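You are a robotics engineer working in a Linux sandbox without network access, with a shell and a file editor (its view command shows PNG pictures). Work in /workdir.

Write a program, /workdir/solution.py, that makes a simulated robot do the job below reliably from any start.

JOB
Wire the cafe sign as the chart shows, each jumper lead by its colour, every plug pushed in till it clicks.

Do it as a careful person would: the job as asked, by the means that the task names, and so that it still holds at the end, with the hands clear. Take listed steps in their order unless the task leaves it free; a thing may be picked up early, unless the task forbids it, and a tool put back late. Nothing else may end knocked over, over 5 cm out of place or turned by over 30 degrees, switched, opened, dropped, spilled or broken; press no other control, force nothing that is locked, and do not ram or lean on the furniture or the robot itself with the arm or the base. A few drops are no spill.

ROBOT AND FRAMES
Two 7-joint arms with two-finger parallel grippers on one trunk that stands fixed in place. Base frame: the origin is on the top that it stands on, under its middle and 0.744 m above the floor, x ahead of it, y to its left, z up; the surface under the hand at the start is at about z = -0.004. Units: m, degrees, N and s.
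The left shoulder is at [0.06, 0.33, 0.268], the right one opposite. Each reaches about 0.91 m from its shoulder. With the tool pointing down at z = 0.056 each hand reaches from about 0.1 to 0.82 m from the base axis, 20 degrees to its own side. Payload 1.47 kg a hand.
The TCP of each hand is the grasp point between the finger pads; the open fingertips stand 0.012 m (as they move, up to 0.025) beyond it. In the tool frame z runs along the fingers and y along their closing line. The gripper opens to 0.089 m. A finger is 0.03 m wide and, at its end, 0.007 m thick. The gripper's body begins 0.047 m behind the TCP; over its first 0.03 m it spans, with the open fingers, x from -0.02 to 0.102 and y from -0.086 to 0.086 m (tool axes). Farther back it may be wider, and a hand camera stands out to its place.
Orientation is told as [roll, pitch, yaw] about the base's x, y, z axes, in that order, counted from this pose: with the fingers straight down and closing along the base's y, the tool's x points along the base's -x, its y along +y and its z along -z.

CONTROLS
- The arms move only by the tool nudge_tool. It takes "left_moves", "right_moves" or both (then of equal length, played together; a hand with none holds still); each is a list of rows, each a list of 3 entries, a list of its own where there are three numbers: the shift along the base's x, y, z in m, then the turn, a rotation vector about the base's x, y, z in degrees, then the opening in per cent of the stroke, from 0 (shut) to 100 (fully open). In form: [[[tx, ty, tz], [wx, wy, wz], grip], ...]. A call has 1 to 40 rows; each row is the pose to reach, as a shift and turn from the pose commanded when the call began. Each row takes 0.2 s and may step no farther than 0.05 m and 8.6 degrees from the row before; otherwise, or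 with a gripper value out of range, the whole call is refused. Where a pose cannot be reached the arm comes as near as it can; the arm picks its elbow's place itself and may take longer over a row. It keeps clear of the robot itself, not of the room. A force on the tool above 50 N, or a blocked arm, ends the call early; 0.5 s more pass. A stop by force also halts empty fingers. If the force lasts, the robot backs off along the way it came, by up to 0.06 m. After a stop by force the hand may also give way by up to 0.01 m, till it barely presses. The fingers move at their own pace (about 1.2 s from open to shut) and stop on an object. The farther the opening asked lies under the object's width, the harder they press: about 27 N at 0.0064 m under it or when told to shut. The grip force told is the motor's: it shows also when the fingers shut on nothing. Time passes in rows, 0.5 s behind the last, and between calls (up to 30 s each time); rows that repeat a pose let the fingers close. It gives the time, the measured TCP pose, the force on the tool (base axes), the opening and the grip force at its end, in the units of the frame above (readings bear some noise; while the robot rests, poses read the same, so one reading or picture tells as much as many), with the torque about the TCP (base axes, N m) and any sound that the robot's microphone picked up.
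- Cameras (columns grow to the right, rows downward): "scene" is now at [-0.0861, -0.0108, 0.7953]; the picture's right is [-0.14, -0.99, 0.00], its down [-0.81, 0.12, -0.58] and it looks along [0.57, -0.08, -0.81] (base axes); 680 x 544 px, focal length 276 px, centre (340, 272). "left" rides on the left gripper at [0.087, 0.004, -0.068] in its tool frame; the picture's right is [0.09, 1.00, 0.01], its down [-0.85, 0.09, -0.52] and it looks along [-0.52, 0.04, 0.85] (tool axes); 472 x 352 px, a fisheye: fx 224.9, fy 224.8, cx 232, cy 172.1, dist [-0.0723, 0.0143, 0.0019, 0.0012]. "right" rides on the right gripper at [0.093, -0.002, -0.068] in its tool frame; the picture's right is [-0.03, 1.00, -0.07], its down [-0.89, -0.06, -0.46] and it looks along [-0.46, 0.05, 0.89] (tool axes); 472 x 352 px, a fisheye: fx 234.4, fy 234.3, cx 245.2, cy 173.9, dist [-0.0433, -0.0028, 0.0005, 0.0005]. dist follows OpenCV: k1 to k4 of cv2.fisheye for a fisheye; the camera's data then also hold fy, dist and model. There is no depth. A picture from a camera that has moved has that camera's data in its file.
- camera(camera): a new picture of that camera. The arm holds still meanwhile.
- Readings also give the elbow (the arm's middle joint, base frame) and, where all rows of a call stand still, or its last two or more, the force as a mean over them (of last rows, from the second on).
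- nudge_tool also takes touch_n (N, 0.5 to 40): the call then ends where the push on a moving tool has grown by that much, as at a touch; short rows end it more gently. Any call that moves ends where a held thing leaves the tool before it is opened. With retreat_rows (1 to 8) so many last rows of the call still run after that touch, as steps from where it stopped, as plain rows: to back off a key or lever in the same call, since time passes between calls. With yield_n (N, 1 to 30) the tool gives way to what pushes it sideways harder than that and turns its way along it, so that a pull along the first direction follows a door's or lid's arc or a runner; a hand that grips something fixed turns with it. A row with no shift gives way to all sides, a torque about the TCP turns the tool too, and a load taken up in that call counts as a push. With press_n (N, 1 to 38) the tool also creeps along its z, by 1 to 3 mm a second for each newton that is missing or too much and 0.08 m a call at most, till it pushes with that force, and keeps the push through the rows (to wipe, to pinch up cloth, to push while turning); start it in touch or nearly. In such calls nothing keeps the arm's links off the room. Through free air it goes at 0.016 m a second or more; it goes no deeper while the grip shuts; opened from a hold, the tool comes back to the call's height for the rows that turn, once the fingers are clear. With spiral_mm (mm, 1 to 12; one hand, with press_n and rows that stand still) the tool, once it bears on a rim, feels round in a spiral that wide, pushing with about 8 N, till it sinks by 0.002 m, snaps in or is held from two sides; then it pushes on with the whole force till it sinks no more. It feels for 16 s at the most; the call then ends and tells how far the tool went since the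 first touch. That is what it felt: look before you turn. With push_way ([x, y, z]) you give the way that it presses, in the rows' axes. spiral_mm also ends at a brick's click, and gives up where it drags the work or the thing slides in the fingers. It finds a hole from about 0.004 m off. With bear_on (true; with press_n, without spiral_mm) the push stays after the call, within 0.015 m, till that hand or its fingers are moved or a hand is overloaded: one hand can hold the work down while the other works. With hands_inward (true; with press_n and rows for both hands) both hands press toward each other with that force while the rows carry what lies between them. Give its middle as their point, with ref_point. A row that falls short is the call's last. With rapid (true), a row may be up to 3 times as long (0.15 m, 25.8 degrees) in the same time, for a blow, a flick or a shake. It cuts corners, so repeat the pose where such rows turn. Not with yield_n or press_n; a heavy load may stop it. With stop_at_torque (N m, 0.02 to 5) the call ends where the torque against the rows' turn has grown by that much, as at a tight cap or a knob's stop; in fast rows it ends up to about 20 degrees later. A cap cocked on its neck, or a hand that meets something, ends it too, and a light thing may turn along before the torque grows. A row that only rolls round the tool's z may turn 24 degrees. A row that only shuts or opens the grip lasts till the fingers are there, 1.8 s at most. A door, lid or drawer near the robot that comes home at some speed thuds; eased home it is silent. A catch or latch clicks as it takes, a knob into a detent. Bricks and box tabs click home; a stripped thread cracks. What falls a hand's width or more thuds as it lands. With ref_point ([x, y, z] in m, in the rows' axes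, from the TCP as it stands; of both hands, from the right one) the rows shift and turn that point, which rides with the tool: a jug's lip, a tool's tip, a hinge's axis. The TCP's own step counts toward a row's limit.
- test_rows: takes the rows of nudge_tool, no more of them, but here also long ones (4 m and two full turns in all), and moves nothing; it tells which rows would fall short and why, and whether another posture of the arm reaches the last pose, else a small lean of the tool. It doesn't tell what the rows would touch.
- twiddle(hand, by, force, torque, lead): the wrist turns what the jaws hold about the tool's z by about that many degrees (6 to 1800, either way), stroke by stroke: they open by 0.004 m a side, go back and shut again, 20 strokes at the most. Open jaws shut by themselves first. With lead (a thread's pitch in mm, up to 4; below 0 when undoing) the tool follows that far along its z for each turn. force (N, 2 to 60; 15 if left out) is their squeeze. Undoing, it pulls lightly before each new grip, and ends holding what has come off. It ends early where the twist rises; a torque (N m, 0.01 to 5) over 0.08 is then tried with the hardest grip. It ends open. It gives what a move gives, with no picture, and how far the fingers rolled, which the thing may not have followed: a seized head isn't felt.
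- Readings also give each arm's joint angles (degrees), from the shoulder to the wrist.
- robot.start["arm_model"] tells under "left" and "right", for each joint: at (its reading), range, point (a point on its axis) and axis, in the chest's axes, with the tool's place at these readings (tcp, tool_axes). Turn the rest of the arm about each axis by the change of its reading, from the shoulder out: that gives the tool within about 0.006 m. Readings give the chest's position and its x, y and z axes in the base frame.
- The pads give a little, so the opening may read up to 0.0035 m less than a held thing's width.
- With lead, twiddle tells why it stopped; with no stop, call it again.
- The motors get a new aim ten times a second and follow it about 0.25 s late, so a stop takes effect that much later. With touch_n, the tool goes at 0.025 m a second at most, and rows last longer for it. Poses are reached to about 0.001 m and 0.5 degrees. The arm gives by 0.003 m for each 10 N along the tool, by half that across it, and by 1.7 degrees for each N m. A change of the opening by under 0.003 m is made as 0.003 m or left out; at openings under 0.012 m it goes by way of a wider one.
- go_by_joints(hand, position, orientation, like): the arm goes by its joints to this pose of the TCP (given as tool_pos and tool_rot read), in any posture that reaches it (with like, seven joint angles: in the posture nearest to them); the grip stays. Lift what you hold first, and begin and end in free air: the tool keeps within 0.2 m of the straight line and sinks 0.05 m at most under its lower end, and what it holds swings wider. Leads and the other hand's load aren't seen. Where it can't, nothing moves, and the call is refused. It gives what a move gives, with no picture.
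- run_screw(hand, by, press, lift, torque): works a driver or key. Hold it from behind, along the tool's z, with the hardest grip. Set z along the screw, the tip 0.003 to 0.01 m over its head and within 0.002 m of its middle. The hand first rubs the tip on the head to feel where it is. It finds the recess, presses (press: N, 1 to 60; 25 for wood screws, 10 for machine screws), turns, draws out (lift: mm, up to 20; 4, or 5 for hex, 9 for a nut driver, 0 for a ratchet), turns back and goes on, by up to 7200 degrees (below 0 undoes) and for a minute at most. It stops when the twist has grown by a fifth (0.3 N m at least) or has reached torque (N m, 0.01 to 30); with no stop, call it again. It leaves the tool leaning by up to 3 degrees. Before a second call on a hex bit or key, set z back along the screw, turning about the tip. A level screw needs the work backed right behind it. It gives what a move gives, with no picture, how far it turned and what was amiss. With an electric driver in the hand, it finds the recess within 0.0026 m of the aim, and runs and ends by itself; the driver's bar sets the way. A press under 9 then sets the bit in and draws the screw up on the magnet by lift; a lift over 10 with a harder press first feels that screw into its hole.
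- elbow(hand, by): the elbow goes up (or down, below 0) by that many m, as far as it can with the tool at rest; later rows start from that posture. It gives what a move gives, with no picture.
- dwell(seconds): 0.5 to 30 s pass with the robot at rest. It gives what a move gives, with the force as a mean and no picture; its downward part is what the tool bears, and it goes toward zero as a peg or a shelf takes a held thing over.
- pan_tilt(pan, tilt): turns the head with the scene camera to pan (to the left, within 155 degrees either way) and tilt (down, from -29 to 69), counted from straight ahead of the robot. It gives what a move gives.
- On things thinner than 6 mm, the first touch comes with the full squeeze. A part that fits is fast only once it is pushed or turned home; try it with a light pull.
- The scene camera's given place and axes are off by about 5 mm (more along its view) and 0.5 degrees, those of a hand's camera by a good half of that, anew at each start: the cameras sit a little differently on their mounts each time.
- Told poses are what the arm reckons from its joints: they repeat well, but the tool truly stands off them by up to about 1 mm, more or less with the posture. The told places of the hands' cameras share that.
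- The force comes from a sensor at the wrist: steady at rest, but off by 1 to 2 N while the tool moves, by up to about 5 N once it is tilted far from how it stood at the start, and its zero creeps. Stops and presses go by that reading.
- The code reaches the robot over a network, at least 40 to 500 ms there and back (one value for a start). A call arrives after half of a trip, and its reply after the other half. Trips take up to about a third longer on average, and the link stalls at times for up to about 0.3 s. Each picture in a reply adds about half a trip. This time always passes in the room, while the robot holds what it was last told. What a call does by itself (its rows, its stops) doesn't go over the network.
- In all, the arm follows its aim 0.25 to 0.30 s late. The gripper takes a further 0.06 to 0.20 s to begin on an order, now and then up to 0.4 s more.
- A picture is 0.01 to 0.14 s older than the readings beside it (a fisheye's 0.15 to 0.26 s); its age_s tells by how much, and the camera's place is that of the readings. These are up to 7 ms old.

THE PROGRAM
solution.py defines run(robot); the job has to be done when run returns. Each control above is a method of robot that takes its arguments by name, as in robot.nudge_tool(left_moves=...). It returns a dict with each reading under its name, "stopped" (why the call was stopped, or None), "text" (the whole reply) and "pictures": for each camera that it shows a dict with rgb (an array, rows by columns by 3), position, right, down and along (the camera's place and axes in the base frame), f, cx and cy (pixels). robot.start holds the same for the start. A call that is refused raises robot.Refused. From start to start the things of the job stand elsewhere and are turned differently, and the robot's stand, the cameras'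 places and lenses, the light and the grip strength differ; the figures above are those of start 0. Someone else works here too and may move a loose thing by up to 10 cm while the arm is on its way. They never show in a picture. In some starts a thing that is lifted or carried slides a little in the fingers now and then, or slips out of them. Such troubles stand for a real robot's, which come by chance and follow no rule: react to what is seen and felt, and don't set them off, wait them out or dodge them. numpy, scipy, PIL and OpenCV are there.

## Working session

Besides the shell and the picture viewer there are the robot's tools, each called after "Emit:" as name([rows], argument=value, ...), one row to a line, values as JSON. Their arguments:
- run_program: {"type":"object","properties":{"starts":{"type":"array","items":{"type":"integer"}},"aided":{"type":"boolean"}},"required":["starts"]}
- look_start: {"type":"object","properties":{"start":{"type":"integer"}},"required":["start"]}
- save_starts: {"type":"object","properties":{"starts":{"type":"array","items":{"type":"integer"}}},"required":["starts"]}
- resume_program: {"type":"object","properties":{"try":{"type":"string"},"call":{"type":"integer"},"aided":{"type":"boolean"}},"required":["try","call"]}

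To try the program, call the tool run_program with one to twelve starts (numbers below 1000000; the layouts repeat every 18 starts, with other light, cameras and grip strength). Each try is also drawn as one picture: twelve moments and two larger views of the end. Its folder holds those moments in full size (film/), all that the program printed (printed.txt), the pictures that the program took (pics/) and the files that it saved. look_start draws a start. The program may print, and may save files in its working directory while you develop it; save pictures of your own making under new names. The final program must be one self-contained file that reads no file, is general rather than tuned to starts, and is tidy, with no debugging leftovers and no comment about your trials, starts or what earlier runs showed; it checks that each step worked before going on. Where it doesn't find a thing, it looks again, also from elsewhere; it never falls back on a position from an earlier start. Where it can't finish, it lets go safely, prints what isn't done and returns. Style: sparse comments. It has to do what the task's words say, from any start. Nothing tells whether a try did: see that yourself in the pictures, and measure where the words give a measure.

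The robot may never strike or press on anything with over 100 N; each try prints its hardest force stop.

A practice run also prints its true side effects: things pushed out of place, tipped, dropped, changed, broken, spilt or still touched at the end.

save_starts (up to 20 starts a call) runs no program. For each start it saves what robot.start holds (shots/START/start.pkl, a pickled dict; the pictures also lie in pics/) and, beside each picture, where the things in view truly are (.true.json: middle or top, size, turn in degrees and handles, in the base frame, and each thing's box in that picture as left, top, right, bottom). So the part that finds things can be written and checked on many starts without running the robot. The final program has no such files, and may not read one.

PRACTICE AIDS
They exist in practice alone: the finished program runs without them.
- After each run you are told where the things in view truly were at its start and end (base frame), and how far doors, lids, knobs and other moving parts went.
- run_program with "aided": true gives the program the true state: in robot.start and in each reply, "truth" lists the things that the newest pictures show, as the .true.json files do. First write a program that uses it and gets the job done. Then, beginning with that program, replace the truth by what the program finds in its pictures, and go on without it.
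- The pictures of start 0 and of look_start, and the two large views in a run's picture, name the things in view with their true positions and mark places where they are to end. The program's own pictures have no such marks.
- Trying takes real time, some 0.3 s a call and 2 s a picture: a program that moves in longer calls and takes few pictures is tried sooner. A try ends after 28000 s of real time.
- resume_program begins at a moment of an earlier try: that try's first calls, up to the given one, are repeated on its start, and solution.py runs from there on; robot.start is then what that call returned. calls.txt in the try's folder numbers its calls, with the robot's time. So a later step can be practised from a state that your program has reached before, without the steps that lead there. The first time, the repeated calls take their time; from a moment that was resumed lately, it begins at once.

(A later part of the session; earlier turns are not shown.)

```bash
cd /workdir && cat src/c_chart.py src/d_plug.py
```

```text
# ---------------------------------------------------------------- the chart

CHART_WIDTH, CHART_HEIGHT, CHART_DEPTH, CHART_LEAN = 0.42, 0.30, 0.194, np.radians(29)
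FIRST_ROW, ROW_PITCH = 0.233, 0.0435


class Chart:
    """The chart's panel: the middle of its lower edge and its turn."""

    def __init__(self, origin, yaw):
        self.origin, self.yaw = np.array(origin, float), yaw
        self.ahead, self.across = heading(yaw), heading(yaw + np.pi / 2)
        self.rise = UP * np.cos(CHART_LEAN) - self.ahead * np.sin(CHART_LEAN)

    def place(self, across, up):
        return self.origin + across * self.across + up * self.rise

    def boxes(self):
        panel = np.column_stack([self.across, self.rise, np.cross(self.across, self.rise)])
        return [(self.place(0, CHART_HEIGHT / 2), panel, np.array([CHART_WIDTH / 2, CHART_HEIGHT / 2, 0.004])),
                (self.origin - 0.15 * self.ahead + 0.1 * UP, turn(self.yaw * UP), np.array([0.04, 0.14, 0.1]))]


def find_chart(view, table=-0.003):
    """The chart's rough place as the head sees it, paler and less brown than the table, and its outline's strength."""
    logs = np.log(blur(view.rgb, 1.7) + 15)
    paler, bluer = (np.dstack([cv2.Sobel(image, cv2.CV_32F, *order) / 8 for order in ((1, 0), (0, 1))])
                    for image in (logs.min(-1), 1.5 * (logs[..., 2] - logs[..., 0])))
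    spots = np.array(list(itertools.product(np.arange(0.19, 0.38, 0.004), np.arange(-0.18, 0.18, 0.004), [table])))
    along = np.linspace(0.04, 0.96, 12)[:, None]
    best = (-1.0, None)
    for yaw in np.radians(np.arange(-30, 30.1, 1.0)):
        shape = Chart([0, 0, 0], yaw)
        top, foot = shape.place(0, CHART_HEIGHT) - 0.008 * shape.ahead, -CHART_DEPTH * shape.ahead
        half = shape.across * CHART_WIDTH / 2
        panel = [top - half, -half, half, top + half]
        edges = [(a, b, (paler, bluer)) for a, b in zip(panel, panel[1:])] + [(top + half, top - half, (paler,))]
        plate = [foot / 3 + half, foot + half, foot - half, foot / 3 - half]
        edges += [(a, b, (bluer,)) for a, b in zip(plate, plate[1:])]
        scores = []
        for a, b, slopes in edges:
            inward = unit(view.pixel(spots + b) - view.pixel(spots + a))[:, None, ::-1] * (1, -1)
            seen = view.sample(spots[:, None] + a + along * (b - a), np.dstack(slopes))
            scores += [np.tanh(dot(slope, inward) / 0.05).mean(1) for slope in np.dsplit(seen, len(slopes))]
        score = np.mean(scores, 0)
        if score.max() > best[0]:
            best = (score.max(), Chart(spots[score.argmax()], yaw))
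    return best[1], best[0]


def lettering(text):
    sheet = Image.new("L", (900, 140))
    ImageDraw.Draw(sheet).text((10, 5), text, 255, ImageFont.load_default(100), stroke_width=3)
    return np.float32(sheet.crop(sheet.getbbox()))


def likeness(ink, name):
    """How well the ink of a box on the chart, at 2 pixels a millimetre, spells a name."""
    def match(image, shape, scale):
        shape = np.pad(cv2.resize(shape, None, fx=scale, fy=0.76 * scale, interpolation=cv2.INTER_AREA), 3)
        return cv2.matchTemplate(image, blur(shape, 1.2), cv2.TM_CCOEFF_NORMED).max()

    whole, last = lettering(name), lettering(name[-1])
    scales = np.array([206, 214, 222]) / whole.shape[1]
    return max(match(ink, whole, s) for s in scales) + max(match(ink[:, -54:], last, s) for s in scales)


def read_chart(view, chart, table):
    """The chart's rows as (colour, socket, socket), if they can be made out, and its place as their print shows it."""
    rows, columns = np.arange(0.265, 0.03, -0.001), np.arange(-0.11, 0.11, 0.001)
    middle = view.sample(lattice(chart.origin, chart.rise, chart.across, rows, columns))
    middle /= np.percentile(middle, 70, (0, 1))
    labels, count = ndimage.label(ndimage.binary_opening(np.ptp(middle, axis=-1) > 0.22, np.ones((4, 4))))
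    bars = [np.nonzero(labels == k + 1) for k in range(count)]
    bars = [(i, j) for i, j in bars if 115 < np.ptp(j) < 155]
    colours, drawn, seen = ["white"] * 5, [], []
    for i, j in bars:
        row = int(np.clip(round((FIRST_ROW - rows[i].mean()) / ROW_PITCH), 0, 4))
        colours[row] = min(COLOURS, key=lambda name: norm(np.median(middle[i, j], 0) - COLOURS[name]))
        line = np.polyfit(columns[j], rows[i], 1)
        for end, across in ((-0.067, columns[j].min()), (0.067, columns[j].max())):
            drawn.append((end, -ROW_PITCH * row, 1))
            seen.append(chart.place(across, np.polyval(line, across)))
    if set(colours) != set(COLOURS):
        return [], chart
    across, up, origin = np.linalg.lstsq(drawn, seen)[0]
    scores = []
    for row, side in itertools.product(range(5), (-1, 1)):
        box = origin + 0.131 * side * across + (0.0065 - ROW_PITCH * row) * up
        ink = -view.sample(lattice(box, up, across, np.arange(26, -27, -1) / 2000, np.arange(-120, 121) / 2000)).mean(-1)
        scores.append([likeness(ink, name) for name in SOCKETS])
    order = linear_sum_assignment(scores, maximize=True)[1]
    if min(score[k] for score, k in zip(scores, order)) < 0.9:
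        return [], chart
    names = [list(SOCKETS)[k] for k in order]
    eye, ray = view.eye - FIRST_ROW * chart.rise, origin - view.eye
    return list(zip(colours, names[::2], names[1::2])), Chart(eye + ray * (table - eye[2]) / ray[2], chart.yaw)


# ---------------------------------------------------------------- the plugs

PLUG_HALF, PIN_TIP = 0.006, 0.0203
ROUNDING = 0.0015
BODY = np.array([PLUG_HALF, PLUG_HALF, 0.0113]) - ROUNDING
# Along the axis, half width, weight and whether it has the lead's colour: pin, sleeve and cable.
ROUND_PARTS = np.array([(0.0155, 0.0019, 0.6, 0), (0.0184, 0.0018, 0.6, 0), (-0.0155, 0.0033, 1, 1),
                        (-0.0194, 0.0026, 1, 1), (-0.0238, 0.0019, 0.7, 1)])
CHROMA = np.array([1, -0.5 + 0.866j, -0.5 - 0.866j], np.complex64)


class Plug:
    """The middle of a plug's body, the way its pin points and how well the pictures bear that out."""

    def __init__(self, centre, axis, flat=None, score=0.0):
        self.centre, self.axis, self.flat, self.score = np.array(centre, float), unit(axis), flat, score


def ramp(value, start, end):
    return np.clip((value - start) / (end - start), 0, 1)


def tint(rgb, colour):
    """How much each pixel looks like a lead of this colour."""
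    bright = rgb.max(-1)
    chroma = rgb @ CHROMA / (bright + 10)
    if colour == "white":
        return ramp(abs(chroma), 0.3, 0.13) * ramp(bright, 45, 130)
    share = chroma / (COLOURS[colour] @ CHROMA / max(COLOURS[colour]))
    return ramp(abs(share), 0.15, 0.85) * ramp(abs(np.angle(share)), 0.55, 0.2)


class Sighting:
    """A picture made ready to be compared with plugs of one colour."""

    def __init__(self, view, colour, due=None):
        self.view, self.layers, rgb = view, {}, blur(view.rgb, 0.5)
        if colour == "white" and due:
            # White takes on the shade and tinge of what is near it.
            rgb *= 130 / np.maximum(np.median(view.sample(np.linspace(-0.008, 0.008, 9)[:, None, None] * due.axis + due.centre), 0), 25)
        self.tint = np.float32(tint(rgb, colour))
        self.clear = np.ones_like(self.tint)

    def against(self, backdrop):
        """Tells a white plug by what differs, beyond a change of light, from the same view without it."""
        rgb = blur(self.view.rgb, 0.7)
        change = np.log((rgb + 25) / (blur(backdrop.rgb, 0.7) + 25))
        change -= np.median(change[rgb.min(-1) > 40], 0)
        for reach in (0.2, 0.1):
            alike = np.exp(-(norm(change)[..., None] / reach) ** 2) * np.ones_like(change)
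            change -= blur(alike * change, 7) / (blur(alike, 7) + 0.03)
        differs = ndimage.grey_closing(ramp(norm(change), 0.08, 0.2), 3)
        self.tint = np.float32(differs * tint(1.6 * (0.6 * rgb + 0.4 * rgb.mean(-1, keepdims=True)), "white"))
        return self

    def past_fingers(self, pose, opening):
        """Leaves out what the nearer finger of a tool in this pose hides."""
        place, axes = pose
        side = np.sign((self.view.eye - place) @ axes[:, 1])
        corners = itertools.product((-0.016, 0.016), side * (opening / 2 + np.array([0, 0.008])), (-0.02, 0.026))
        pixels = self.view.pixel(place + np.array(list(corners)) @ axes.T)
        self.clear = blur(cv2.fillConvexPoly(self.clear, cv2.convexHull(np.int32(pixels.round())), 0.0), 1)
        return self

    def layer(self, width):
        if width not in self.layers:
            level = np.sqrt(blur(self.view.rgb, 0.55 * width) + 10) / 6
            chroma = 1.5 * (level @ CHROMA)
            self.layers[width] = np.float32(np.dstack([level.mean(-1), chroma.real, chroma.imag, blur(self.tint, 0.45 * width)]))
        return self.layers[width]

    def outline(self, centres, frames):
        """Points round the plugs as the camera sees them, with their outward normals, weights and colouring."""
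        normals = np.cross(unit(centres - self.view.eye)[:, None], frames)
        lengths, normals = norm(normals), unit(normals)
        flanks = np.sign(np.round(normals @ np.swapaxes(frames, 1, 2), 6)) * BODY @ frames + ROUNDING * normals
        axis, across = frames[:, 2], normals[:, 2]
        parts = [(PIN_TIP * axis, axis, 0.6 * lengths[:, 2], 0)]
        for side in (1, -1):
            parts += [(side * flanks[:, 2] + t * axis, side * across, lengths[:, 2], 1) for t in np.linspace(-0.008, 0.008, 5)]
            parts += [(t * axis + side * r * across, side * across, weight * lengths[:, 2], dyed) for t, r, weight, dyed in ROUND_PARTS]
            for i, t in itertools.product((0, 1), (-0.0042, 0, 0.0042)):
                point = side * flanks[:, i] + t * frames[:, i]
                free = ramp(abs(dot(point, across)) + 0.0025 * (dot(point, axis) > 0), 0.002, 0.005)
                parts.append((point, side * normals[:, i], lengths[:, i] * free, 1))
        points, normals, weights, dyed = zip(*parts)
        return centres[:, None] + np.stack(points, 1), np.stack(normals, 1), np.stack(weights, 1), np.array(dyed), across

    def score(self, centres, frames, slack):
        """How well plugs in these poses match, give or take the slack."""
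        points, normals, weights, dyed, across = self.outline(centres, frames)
        pixel = norm(centres[0] - self.view.eye) / self.view.focal[0]
        width = max(round(slack / pixel), 1)
        layer, step = self.layer(width), max(slack, 0.9 * pixel) * normals
        jump = self.view.sample(points - step, layer) - self.view.sample(points + step, layer)
        edge = dot(jump[..., :3], jump[..., :3]) ** 0.75
        shown = weights * self.view.sample(points, self.clear)
        rim = dot(shown, 0.7 * edge / (edge + 0.05) + 0.8 * dyed * jump[..., 3]) / (0.8 * shown + 0.2 * weights).sum(1)
        spots = np.array(list(itertools.product((-0.0075, -0.0025, 0.0025, 0.0075), (-0.003, 0.003))))
        spots = centres[:, None] + spots @ np.stack([frames[:, 2], across], 1)
        face, shown = self.view.sample(spots, layer), self.view.sample(spots, self.clear)
        rough = (norm(face[:, 2:, :3] - face[:, :-2, :3]) * shown[:, 2:] * shown[:, :-2]).mean(1)
        dye = dot(face[..., 3], shown) / (shown.sum(1) + 0.1)
        return (rim - 1.5 * rough) * ramp(dye, 0.1, 0.45) * self.view.sees(centres, 8)


def agreement(sightings, centres, frames, slack, doubt):
    """How well plugs in these poses match the pictures; doubt tells how unlikely poses are in themselves."""
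    parts = zip(*(np.array_split(values, 1 + len(values) // 4000) for values in (centres, frames)))
    return np.concatenate([np.mean([s.score(*part, slack) for s in sightings], 0) - doubt(*part) for part in parts])


def plug_frames(axes, flats):
    """Rows of two side normals and the axis."""
    flats = unit(flats - axes * dot(flats, axes)[..., None])
    return np.stack([flats, np.cross(axes, flats), axes], -2)


def fit_plug(sightings, centre, frame, doubt, rounds=14):
    """The best matching plug near this pose."""
    random = np.random.default_rng(0)
    mean, spread = np.zeros(6), np.diag([0.0025] * 3 + [0.16, 0.16, 0.45]) ** 2
    for slack in 0.002 * 0.8 ** np.arange(rounds):
        tries = random.multivariate_normal(mean, spread, 260)
        tries[0] = mean
        centres = centre + tries[:, :3]
        frames = turn(-tries[:, 3:] * UP) @ turn(-tries[:, 3:] * (1, 1, 0)) @ frame
        scores = agreement(sightings, centres, frames, slack, doubt)
        best = tries[np.argsort(-scores)[:26]]
        spread = 0.3 * spread + 0.7 * (best - mean).T @ (best - mean) / len(best)
        mean = best.mean(0)
    return Plug(centres[0], frames[0, 2], frames[0, 0], scores[0])


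def find_plugs(sightings, places, frames, doubt, most):
    """The plugs that match best near any of these places in any of these attitudes."""
    centres, frames = np.repeat(places, len(frames), 0), np.tile(frames, (len(places), 1, 1))
    scores = agreement(sightings, centres, frames, 0.0028, doubt)
    plugs = []
    for _ in range(most):
        k = scores.argmax()
        plugs.append(fit_plug(sightings, centres[k], frames[k], doubt))
        scores[(norm(centres - centres[k]) < 0.012) & (frames[:, 2] @ frames[k, 2] > 0.5)] = -np.inf
    plugs.sort(key=lambda plug: -plug.score)
    return [plug for k, plug in enumerate(plugs) if all(norm(plug.centre - other.centre) > 0.012 for other in plugs[:k])]


def find_hanging(sightings, place):
    steps = np.arange(-11, 12) * 0.004
    places = np.array([p for p in itertools.product(steps, steps, steps[4:-4]) if norm(p) < 0.045]) + place
    axes = unit([slant * heading(angle) - UP for slant, gap in ((0, 360), (0.27, 60), (0.65, 45)) for angle in np.radians(range(0, 360, gap))])

    def doubt(centres, frames):
        return 0.03 * (norm(centres - place) / 0.04) ** 2 + 0.1 * (1 + frames[:, 2, 2])

    return find_plugs(sightings, places, plug_frames(axes, heading(0.4)), doubt, 5)[0]


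def find_lying(sighting, backdrop, place, reach, ground, screens):
    """The plugs within reach of a place that no screen hides and that aren't just the backdrop's print.

    ground gives the height of what lies under points."""
    view, steps = sighting.view, np.arange(-reach, reach, 0.003)
    grid = lattice(place, *np.eye(3)[:2], steps, steps)
    grid[..., 2] = ground(grid) + PLUG_HALF
    dye = view.sample(grid, sighting.tint) * view.sees(grid, 8)
    edges = ndimage.gaussian_gradient_magnitude(view.sample(grid), (0.5, 0.5, 0)).max(-1)
    places = grid[(blur(dye, 0.9) > 0.3) & (ndimage.maximum_filter(edges, 5) > 4)]
    for screen in screens:
        places = places[box_distance(np.linspace(places, view.eye, 30), screen).min(0) > 0.003]
    if not len(places):
        return []
    printed = blur(ndimage.maximum_filter(ramp(backdrop.tint, 0.3, 0.7), 7), 3)

    def doubt(centres, frames):
        height = centres[:, 2] - ground(centres) - PLUG_HALF
        uneven = (height / 0.001) ** 2 + (frames[:, 2, 2] / 0.08) ** 2 + (frames[:, :2, 2].prod(1) / 0.3) ** 2
        behind = centres + (centres - view.eye) * PLUG_HALF / (view.eye[2] - centres[:, 2:])
        return 0.03 * np.log1p(uneven) + backdrop.view.sample(behind[:, None], printed)[:, 0]

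    axes = np.array([heading(angle) for angle in np.radians(range(0, 360, 15))])
    return find_plugs([sighting], places, plug_frames(axes, UP), doubt, 8)


def find_held(sightings, due, across):
    """The plug that is due between the fingers; their own camera alone doesn't tell how far off it is."""
    frame = plug_frames(due.axis, across)
    firm, steady = (1, 1) if len(sightings) > 1 else (30, 5)

    def doubt(centres, frames):
        off = np.hstack([(centres - due.centre) @ frame.T, frames[:, 2] @ frame[:2].T]) / (0.0015, 0.005, 0.006, 0.05, 0.1)
        return 0.02 * (dot(off ** 2, (1, 0, steady, 0.1, 0.1)) + dot(np.log1p(off ** 2), (0, 2 * firm, 0, 2, firm)))

    places = lattice(due.centre, frame[1], frame[2], np.arange(-13, 14) * 0.002, np.arange(-7, 8) * 0.002).reshape(-1, 3)
    frames = np.array([turn((0, 0, roll)) @ turn((pitch, 0, 0)) @ frame for roll in (0, 0.78) for pitch in (-0.3, 0, 0.3)])
    fits = [fit_plug(sightings, due.centre, start, doubt) for start in frames[1::3]]
    return max(fits + find_plugs(sightings, places, frames, doubt, 2), key=lambda plug: plug.score)


def footholds(view, plug):
    """Where the open fingers may come down, ahead and aside of a lying plug, each after how crowded it is there."""
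    steps = np.arange(-52, 53) / 1000
    patch = view.sample(lattice(plug.centre, plug.axis, np.cross(UP, plug.axis), steps, steps))
    floor = np.median(patch[:, abs(steps) < 0.022], (0, 1))
    odd = ramp(norm(patch - floor) / (norm(floor) + 100), 0.125, 0.25) * (abs(steps) > 0.0125)
    options, spread = [], []
    for ahead, aside in itertools.product(np.arange(-7, 8) * 0.005, np.arange(-2, 3) * 0.003):
        under = odd[abs(steps - ahead) < 0.0165][:, abs(steps - aside) < 0.0225]
        outward = [np.maximum.accumulate(half, 1) for half in (under[:, 22:], under[:, 22::-1])]
        options.append((2 * np.mean(outward) + 2.5 * abs(ahead) + 5 * abs(aside), ahead, aside))
    for option in sorted(options):
        if all(abs(option[1] - ahead) / 0.014 + abs(option[2] - aside) / 0.007 > 1 for _, ahead, aside in spread):
            spread.append(option)
    return spread[:7]
```

```bash
cd /workdir && cat src/e_arm.py src/f_rig.py
```

```text
# ---------------------------------------------------------------- the arms

def spin(axis, angles):
    k = np.cross(np.eye(3), axis)
    return np.eye(3) + np.sin(angles)[:, None, None] * k + (1 - np.cos(angles))[:, None, None] * (k @ k)


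def twists(axes):
    """For a chain of square axes, the angle at each between its two neighbours."""
    before, at, after = axes[..., :-2, :], axes[..., 1:-1, :], axes[..., 2:, :]
    return np.arctan2(dot(np.cross(before, after), at), dot(before, after))


def gaps(a, radii_a, b, radii_b):
    """The least gap between two sets of balls."""
    square = dot(a, a)[..., :, None] + dot(b, b)[..., None, :] - 2 * a @ np.swapaxes(b, -1, -2)
    return (np.sqrt(np.maximum(square, 0)) - radii_a[:, None] - radii_b).min((-1, -2))


class Arm:
    """One arm's joints and bulk."""

    def __init__(self, hand, start):
        model = start["arm_model"][hand]
        chest, frame = np.array(start["chest position"]), np.array(start["chest axes"])
        self.mirror = -SIDE[hand]
        self.zero = np.radians(model["at"])
        self.low, self.high = np.radians(model["range"]).T
        self.low[[0, 5]] = 0  # beyond this the shoulder's housing swings in toward the chart, and the wrist flips
        self.points = chest + np.array(model["point"]) @ frame
        self.axes = unit(np.array(model["axis"]) @ frame)
        self.tcp = chest + np.array(model["tcp"]) @ frame
        self.tool = (np.array(model["tool_axes"]) @ frame).T
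        view = View(start["pictures"][hand])
        place, axes = told_pose(start, hand)
        self.eye, self.sight = (view.eye - place) @ axes, axes.T @ view.axes
        self._shape_links()
        self._shape_hand()

    def _shape_links(self):
        a = self.axes * self.mirror
        shoulder, elbow, wrist, flange = self.points[[1, 3, 5, 6]]
        capsules = [
            (0, shoulder - 0.2 * UP, shoulder, 0.06, 4),
            (1, shoulder + 0.08 * a[1], shoulder + 0.08 * a[1] + 0.13 * a[2], 0.05, 3),
            (1, shoulder + 0.025 * a[1] + 0.115 * a[2], shoulder - 0.01 * a[1] + 0.11 * a[2], 0.056, 2),
            (2, shoulder + 0.17 * a[2], elbow, 0.053, 3),
            (3, elbow - 0.065 * a[3], wrist - 0.28 * a[4] - 0.07 * a[3], 0.052, 3),
            (3, wrist - 0.27 * a[4], wrist - 0.16 * a[4], 0.053, 3),
            (4, wrist - 0.12 * a[4] - 0.03 * a[5], wrist - 0.07 * a[5], 0.043, 3),
            (5, wrist - 0.02 * a[5], (wrist + flange) / 2 - 0.04 * a[6], 0.045, 2),
            (5, flange - 0.11 * a[6], flange - 0.02 * a[6], 0.042, 3)]
        self.link = np.concatenate([[link] * n for link, _, _, _, n in capsules])
        self.balls = np.concatenate([np.linspace(p, q, n) for _, p, q, _, n in capsules])
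        self.radii = np.concatenate([[r] * n for _, _, _, r, n in capsules])

    def _shape_hand(self):
        camera = self.eye - 0.012 * self.sight[:, 2]
        balls = [(*camera, 0.019), (*(camera + (0.03, 0, -0.125)) / 2, 0.012), (0, 0, -0.145, 0.04),
                 (-0.046, 0, -0.093, 0.018), (-0.046, 0, -0.11, 0.018), (0, 0, -0.005, 0.016)]
        for s in (-1, 1):
            balls += [(0, s * 0.02, -0.08, 0.033), (0, s * 0.015, -0.11, 0.038),
                      (0, s * 0.03, -0.025, 0.018), (0, s * 0.047, -0.05, 0.018)]
        self.hand_balls, self.hand_radii = np.array(balls)[:, :3], np.array(balls)[:, 3]
        self.link = np.concatenate([self.link, [6] * len(balls)])
        self.balls = np.vstack([self.balls, self.tcp + self.hand_balls @ self.tool.T])
        self.radii = np.concatenate([self.radii, self.hand_radii])

    def frames(self, q):
        """Each link's turn and shift from the model's posture, for rows of joint angles."""
        q = np.atleast_2d(q)
        turns, shifts = [np.broadcast_to(np.eye(3), (len(q), 3, 3))], [np.zeros((len(q), 3))]
        for point, axis, angles in zip(self.points, self.axes, (q - self.zero).T):
            turns.append(turns[-1] @ spin(axis, angles))
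            shifts.append(shifts[-1] + (turns[-2] - turns[-1]) @ point)
        return np.stack(turns[1:], 1), np.stack(shifts[1:], 1)

    def pose(self, q):
        turns, shifts = self.frames(q)
        return turns[:, 6] @ self.tcp + shifts[:, 6], turns[:, 6] @ self.tool

    def bulk(self, q):
        turns, shifts = self.frames(q)
        return np.einsum("nmij,mj->nmi", turns[:, self.link], self.balls) + shifts[:, self.link]

    def jacobian(self, q):
        turns, shifts = self.frames(q)
        point = turns[:, 6:] @ self.tcp + shifts[:, 6:]
        axes = np.einsum("nkij,kj->nki", turns, self.axes)
        points = np.einsum("nkij,kj->nki", turns, self.points) + shifts
        return np.swapaxes(np.concatenate([np.cross(axes, point - points), axes], -1), 1, 2)

    def follow(self, q, poses):
        """The joint angles that the least motion from each row of q gives along these poses."""
        trail = []
        for place, axes in poses:
            for _ in range(2):
                here, frame = self.pose(q)
                miss = np.hstack([place - here, turn_vector(axes @ np.swapaxes(frame, 1, 2))])
                j = self.jacobian(q)
                across = np.swapaxes(j, 1, 2)
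                q = q + (across @ np.linalg.solve(j @ across + 1e-5 * np.eye(6), miss[..., None]))[..., 0]
            trail.append(q)
        return np.array(trail)

    def spare(self, q):
        """How far rows of joint angles are from a joint's stop."""
        return np.minimum(q - self.low, self.high - q).min(1)

    def agility(self, q):
        """How far rows of joint angles are from a posture in which the tool loses a way to move."""
        j = self.jacobian(q) * np.repeat([1, 0.3], 3)[:, None]
        return np.sqrt(np.abs(np.linalg.eigvalsh(j @ np.swapaxes(j, 1, 2))[:, 0]))

    def viewpoint(self, target, distance, azimuth, tilt):
        """The tool's pose from which its camera sees the target clear of the fingers, along a line with this tilt."""
        line = self.sight @ unit([0, -0.3, 1])
        axes = tool_axes(azimuth, tilt - np.arctan2(line[0], line[2]))
        return target - axes @ (self.eye + distance * line), axes

    def _axes_at(self, place, axes, swivel, roll):
        """The joints' axes for a swivel of the elbow and a roll of the wrist about the tool."""
        a = self.axes * self.mirror
        shoulder, elbow, wrist = self.points[[1, 3, 5]]
        upper, fore, z = elbow - shoulder, wrist - elbow, axes[:, 2]
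        a6 = np.cos(roll)[..., None] * axes[:, 0] + np.sin(roll)[..., None] * axes[:, 1]
        back = wrist - self.tcp
        span = place + (back @ a[6]) * z + (back @ np.cross(a[5], a[6])) * np.cross(a6, z) - shoulder
        reach, way = norm(span), unit(span)
        level = unit(np.cross(way, UP))
        a4 = np.cos(swivel)[..., None] * level + np.sin(swivel)[..., None] * np.cross(way, level)

        def limb(this, other, axis, sign):
            cosine = (this @ this + reach ** 2 - other @ other) / (2 * norm(this) * reach)
            angle = np.arccos(np.where(abs(cosine) < 1, cosine, np.nan)) + np.arccos(unit(this) @ axis)
            return np.cos(angle)[..., None] * way + sign * np.sin(angle)[..., None] * np.cross(a4, way)

        return limb(upper, fore, a[2], 1), -self.mirror * a4, limb(fore, upper, a[4], -1), a6

    def postures(self, place, axes):
        """Joint angles, spread over all postures with the elbow up or out, that give this pose."""
        step = np.radians(10)
        swivel, roll = np.meshgrid(np.arange(-12, 13) * step, np.arange(37) * step, indexing="ij")
        skew = dot(*self._axes_at(place, axes, swivel, roll)[2:])
        roots = []
        for i, j in ((1, 0), (0, 1)):
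            here, there = skew[:25 - i, :37 - j], skew[i:, j:]
            hit = np.nonzero(here * there < 0)
            part = step * here[hit] / (here[hit] - there[hit])
            roots.append([swivel[hit] + i * part, roll[hit] + j * part])
        a3, a4, a5, a6 = self._axes_at(place, axes, *np.hstack(roots))
        ahead = heading(0)
        model = twists(np.vstack([ahead, self.axes * self.mirror, self.tool[:, 0]]))
        found = []
        for flip in (1, -1):
            chain = np.broadcast_arrays(ahead, UP, flip * unit(np.cross(UP, a3)), a3, a4, a5, a6, axes[:, 2], axes[:, 0])
            found.append(wrap(self.zero + self.mirror * (twists(np.stack(chain, 1)) - model)))
        q = np.vstack(found)
        return q[self.spare(q) > 0.06]


def told_pose(reply, hand):
    angles = Rotation.from_euler("xyz", reply[hand + "_tool_rot"], degrees=True)
    return np.array(reply[hand + "_tool_pos"], float), angles.as_matrix() @ TOOL_DOWN



PARKED = np.radians([45, -28, -65, 112, -24, 84, -10])
# The room left round tall things, and what a long way keeps beyond that: as a rule, and where that can't be had.
BERTHS, LEEWAYS = (0.03, 0.023, 0.016), (0.01, 0.0, -0.007, -0.014)


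def in_step(ways, stride=0.03, swing=0.12, parts=None):
    """Each hand's way through its poses in short steps, without the first; the hands keep in step."""
    steps = {hand: [] for hand in ways}
    for legs in zip(*(zip(way, way[1:]) for way in ways.values())):
        moves = [(p, q - p, a, turn_vector(b @ a.T)) for (p, a), (q, b) in legs]
        n = parts or int(np.ceil(max(max(norm(shift) / stride, norm(twist) / swing, 1) for _, shift, _, twist in moves)))
        for hand, (place, shift, axes, twist) in zip(ways, moves):
            steps[hand] += [(place + shift * k / n, turn(twist * k / n) @ axes) for k in range(1, n + 1)]
    return steps


def between(poses, *limits, **options):
    return in_step({None: poses}, *limits, **options)[None]


def shortfall(value, enough):
    return np.maximum(1 - value / enough, 0) ** 2


def shortest_path(nodes, is_open):
    """The numbers of the nodes on a way from the first to the second by open legs, if there is one."""
    lengths = 1 + norm(nodes[:, None] - nodes) ** 1.5
    for _ in range(500):
        onward, path = dijkstra(lengths, indices=1, return_predecessors=True)[1], [0]
        while onward[path[-1]] >= 0:
            path.append(onward[path[-1]])
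        blocked = [(a, b) for a, b in zip(path, path[1:]) if not is_open(nodes[a], nodes[b])]
        if not blocked:
            return path if path[-1] == 1 else None
        for a, b in blocked:
            lengths[a, b] = lengths[b, a] = np.inf
    return None


class Rig:
    """The robot, and its ways around what stands near it."""

    def __init__(self, robot):
        self.robot, self.state, self.clicked = robot, dict(robot.start), False
        self.arms = {hand: Arm(hand, robot.start) for hand in HANDS}
        self.opening = {hand: self.state[hand + "_opening"] for hand in HANDS}
        self.mount = {camera: np.zeros(6) for camera in (*HANDS, "scene")}
        self.cast = {camera: np.ones(3) for camera in self.mount}
        self.table, self.berth, self.tall, self.low, self.arches = 0.0, BERTHS[0], [], [], []

    def furnish(self, sign, chart, wired=()):
        """Notes what the arms have to keep clear of: the work, the head's mast, the wall behind and the table's ends."""
        self.table = sign.origin[2] - SIGN_HEIGHT * sign.scale
        room = [((-0.09, 0, 0.45), (0.07, 0.07, 0.45)), ((-1.16, 0, 0), (1, 2, 2)),
                ((0, 1.84, 0), (2, 1, 2)), ((0, -1.84, 0), (2, 1, 2))]
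        self.tall = chart.boxes() + [(np.array(centre), np.eye(3), np.array(half)) for centre, half in room]
        self.low = sign.boxes() + [((self.table - 0.5) * UP, np.eye(3), np.array([2, 2, 0.5]))]
        self.arches = []
        for ends in wired:
            a, b = map(sign.socket, ends)
            self.arches.append(((a + b) / 2, turn(bearing(b - a) * UP), np.array([norm(b - a) / 2 + 0.006, 0.006, 0.11])))

    def call(self, control, **arguments):
        reply = getattr(self.robot, control)(**arguments)
        self.state.update(reply)
        self.clicked |= any(sound in str(reply.get("heard")) for sound in ("snap", "click"))
        return reply

    def pose(self, hand):
        return told_pose(self.state, hand)

    def joints(self, hand):
        return np.radians(self.state[hand + "_joint angles"])

    def force(self, hand):
        return np.array(self.state[hand + "_contact_force"], float)

    def look(self, camera):
        view = View(self.call("camera", camera=camera)["pictures"][camera])
        view.rgb /= self.cast[camera]
        return view.remount(self.mount[camera])

    def room(self, hand, q):
        """The room to spare between an arm and what stands still, for rows of joint angles."""
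        arm = self.arms[hand]
        balls, radii, link = arm.bulk(q), arm.radii, arm.link
        room = [(box_distance(balls, box) - radii - margin)[:, link > 0].min(1)
                for boxes, margin in ((self.tall, self.berth), (self.low + self.arches, np.where(link < 6, 0.03, 0.003)))
                for box in boxes]
        for near, far, margin in ((link <= 1, link >= 4, 0.015), (link == 2, link >= 5, 0.015), (link == 3, link == 6, 0)):
            room.append(gaps(balls[:, near], radii[near], balls[:, far], radii[far]) - margin)
        return np.min(room, 0)

    def apart(self, hand, q, other_q):
        arm, other = self.arms[hand], self.arms[OTHER[hand]]
        return gaps(arm.bulk(q), arm.radii, other.bulk(other_q), other.radii)

    def leeway(self, hand, q, other_q):
        return np.minimum(self.room(hand, q), self.apart(hand, q, other_q) - 0.04)

    def strain(self, hand, q):
        """How awkward rows of joint angles are to work in, with the other arm parked."""
        arm = self.arms[hand]
        room, agility, spare = self.leeway(hand, q, PARKED), arm.agility(q), arm.spare(q)
        cost = 3 * shortfall(room, 0.015) + 6 * shortfall(agility, 0.12) + 2 * shortfall(spare, 0.4)
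        return np.where((room > 0) & (agility > 0.035) & (spare > 0.1), cost, np.inf)

    def entries(self, hand, poses):
        """The costs of working along these poses and the postures at the first to do it from, the easiest first."""
        arm = self.arms[hand]
        q = arm.postures(*poses[-1])
        cost = self.strain(hand, q) if len(q) else np.zeros(0)
        q, cost = q[np.isfinite(cost)], cost[np.isfinite(cost)]
        if len(q) and len(poses) > 1:
            some = slice(None, None, 1 + len(q) // 24)
            trail = arm.follow(q[some], between(poses[::-1], 0.04, 0.16))
            strains = self.strain(hand, trail.reshape(-1, 7)).reshape(len(trail), -1)
            q, cost = trail[-1], cost[some] + strains.max(0) / 2
        cost = cost + 0.08 * norm(q - self.joints(hand))
        return [(cost[k], q[k]) for k in np.argsort(cost) if np.isfinite(cost[k])]

    def can_glide(self, ways, pinch=False):
        """Whether the hands can go through these poses from where they are; at a pinch, with half the usual room."""
        steps = in_step({hand: [self.pose(hand)] * 2 + way for hand, way in ways.items()})
        trails = {hand: self.joints(hand)[None] for hand in HANDS}
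        spare = []
        for hand, poses in steps.items():
            arm = self.arms[hand]
            q = trails[hand] = arm.follow(trails[hand], poses)[:, 0]
            spare += [self.room(hand, q), arm.agility(q) - 0.04, arm.spare(q) - 0.06,
                      -norm(arm.pose(q)[0] - [place for place, _ in poses])]
        spare.append(self.apart("left", trails["left"], trails["right"]) - 0.015)
        return all(values.min() > min(values[0], -0.4 * self.berth * pinch) - 0.002 for values in spare)

    def _open_way(self, hand, a, b, height, lean, least):
        q = np.linspace(a, b, int(np.abs(b - a).max() / 0.06) + 2)
        place, axes = self.arms[hand].pose(q)
        if place[:, 2].min() < min(height, place[[0, -1], 2].min() - 0.01):
            return False
        if axes[:, 2, 2].max() > max(-np.cos(lean), axes[[0, -1], 2, 2].max() + 0.05):
            return False
        room = self.leeway(hand, q, self.joints(OTHER[hand]))
        return room.min() > min(least, room[[0, -1]].min() - 0.003)

    def route(self, hand, goal, height, lean):
        """Postures on a free way to the goal, with the tool above a height and leaning little."""
        arm, ends = self.arms[hand], np.array([self.joints(hand), goal])
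        if self._open_way(hand, *ends, height, lean, LEEWAYS[0]):
            return ends
        places = [place + (height + up) * UP for place in np.linspace(*arm.pose(ends)[0] * (1, 1, 0), 3) for up in (0.05, 0.14)]
        vias = [arm.postures(place, tool_axes(azimuth, 0))[::4] for azimuth in np.radians(range(0, 360, 45))
                for place in places + [np.array([0.42, SIDE[hand] * 0.3, max(height + 0.05, 0.38)])]]
        for q, place, axes in zip(ends, *arm.pose(ends)):
            vias += [arm.follow(q[None], between([(place, axes), (place + 0.12 * way, axes)]))[1::2, 0]
                     for way in (UP, heading(0), heading(SIDE[hand] * np.pi / 2))]
        vias = np.vstack(vias)
        nodes = np.vstack([ends, vias[(self.leeway(hand, vias, self.joints(OTHER[hand])) > 0.015) & (arm.spare(vias) > 0.06)]])
        for least in LEEWAYS:
            path = shortest_path(nodes, lambda a, b: self._open_way(hand, a, b, height, lean, least))
            if path:
                return nodes[path]
        raise Trouble(f"the {hand} arm finds no free way")

    def travel(self, hand, goal, height=0.2, lean=1.5):
        corners = self.route(hand, goal, self.table + height, lean)
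        for a, b in zip(corners, corners[1:]):
            for q in np.linspace(a, b, int(np.ceil(np.abs(b - a).max() / 0.7 - 0.15)) + 1)[1:]:
                places, axes = self.arms[hand].pose(np.linspace(self.joints(hand), q, 5)[1:])
                angles = Rotation.from_matrix(axes[-1] @ TOOL_DOWN).as_euler("xyz", degrees=True)
                try:
                    stopped = self.call("go_by_joints", hand=hand, position=places[-1].tolist(),
                                        orientation=angles.tolist(), like=np.degrees(q).tolist())["stopped"]
                except self.robot.Refused:
                    stopped = self.glide({hand: list(zip(places, axes))})
                if stopped:
                    raise Trouble(f"the {hand} arm was stopped: {stopped}")

    def nudge(self, steps, **options):
        """Moves the hands through poses that lie a row apart."""
        for hand, poses in steps.items():
            place, axes = self.pose(hand)
            grip = float(np.clip(100 * self.opening[hand] / STROKE, 0, 100))
            options[hand + "_moves"] = [[(p - place).tolist(), np.degrees(turn_vector(a @ axes.T)).tolist(), grip]
                                        for p, a in poses]
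        return self.call("nudge_tool", **options)

    def shift(self, hand, by, stride=0.03, rest=0, **options):
        place, axes = self.pose(hand)
        steps = between([(place, axes), (place + by, axes)], stride)
        return self.nudge({hand: steps + steps[-1:] * rest}, **options)

    def glide(self, ways, stride=0.03):
        """Moves the hands through free air along straight lines."""
        steps = in_step({hand: [self.pose(hand), *way] for hand, way in ways.items()}, stride)
        for first in range(0, max(map(len, steps.values()), default=0), 40):
            part = {hand: poses[first:first + 40] for hand, poses in steps.items()}
            reply = self.nudge(part)
            if reply["stopped"] or any(norm(self.pose(hand)[0] - part[hand][-1][0]) > 0.012 for hand in part):
                raise Trouble(reply["stopped"] or "a hand fell short")

    def grip(self, hand, opening):
        self.opening[hand] = opening
        self.nudge({hand: [self.pose(hand)] * 3})
        return self.state[hand + "_opening"]

    def park(self, *hands):
        """Gets these arms out of the way; tells whether any had to move."""
        out = [hand for hand in hands if np.abs(self.joints(hand) - PARKED).max() > 0.15]
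        for hand in out:
            self.travel(hand, PARKED)
        return bool(out)

    def look_at(self, hand, target, distance, azimuth, tilt, play=20):
        """A picture of the target along about this line of sight (degrees), if the camera can get there."""
        self.park(OTHER[hand])
        lines = np.radians(list(itertools.product((azimuth - play, azimuth, azimuth + play), (tilt - 4, tilt + 4))))
        ways = [way for line in lines for way in self.entries(hand, [self.arms[hand].viewpoint(target, distance, *line)])]
        if not ways:
            return None
        self.travel(hand, min(ways, key=lambda way: way[0])[1])
        self.call("dwell", seconds=0.5)
        return self.look(hand)
```

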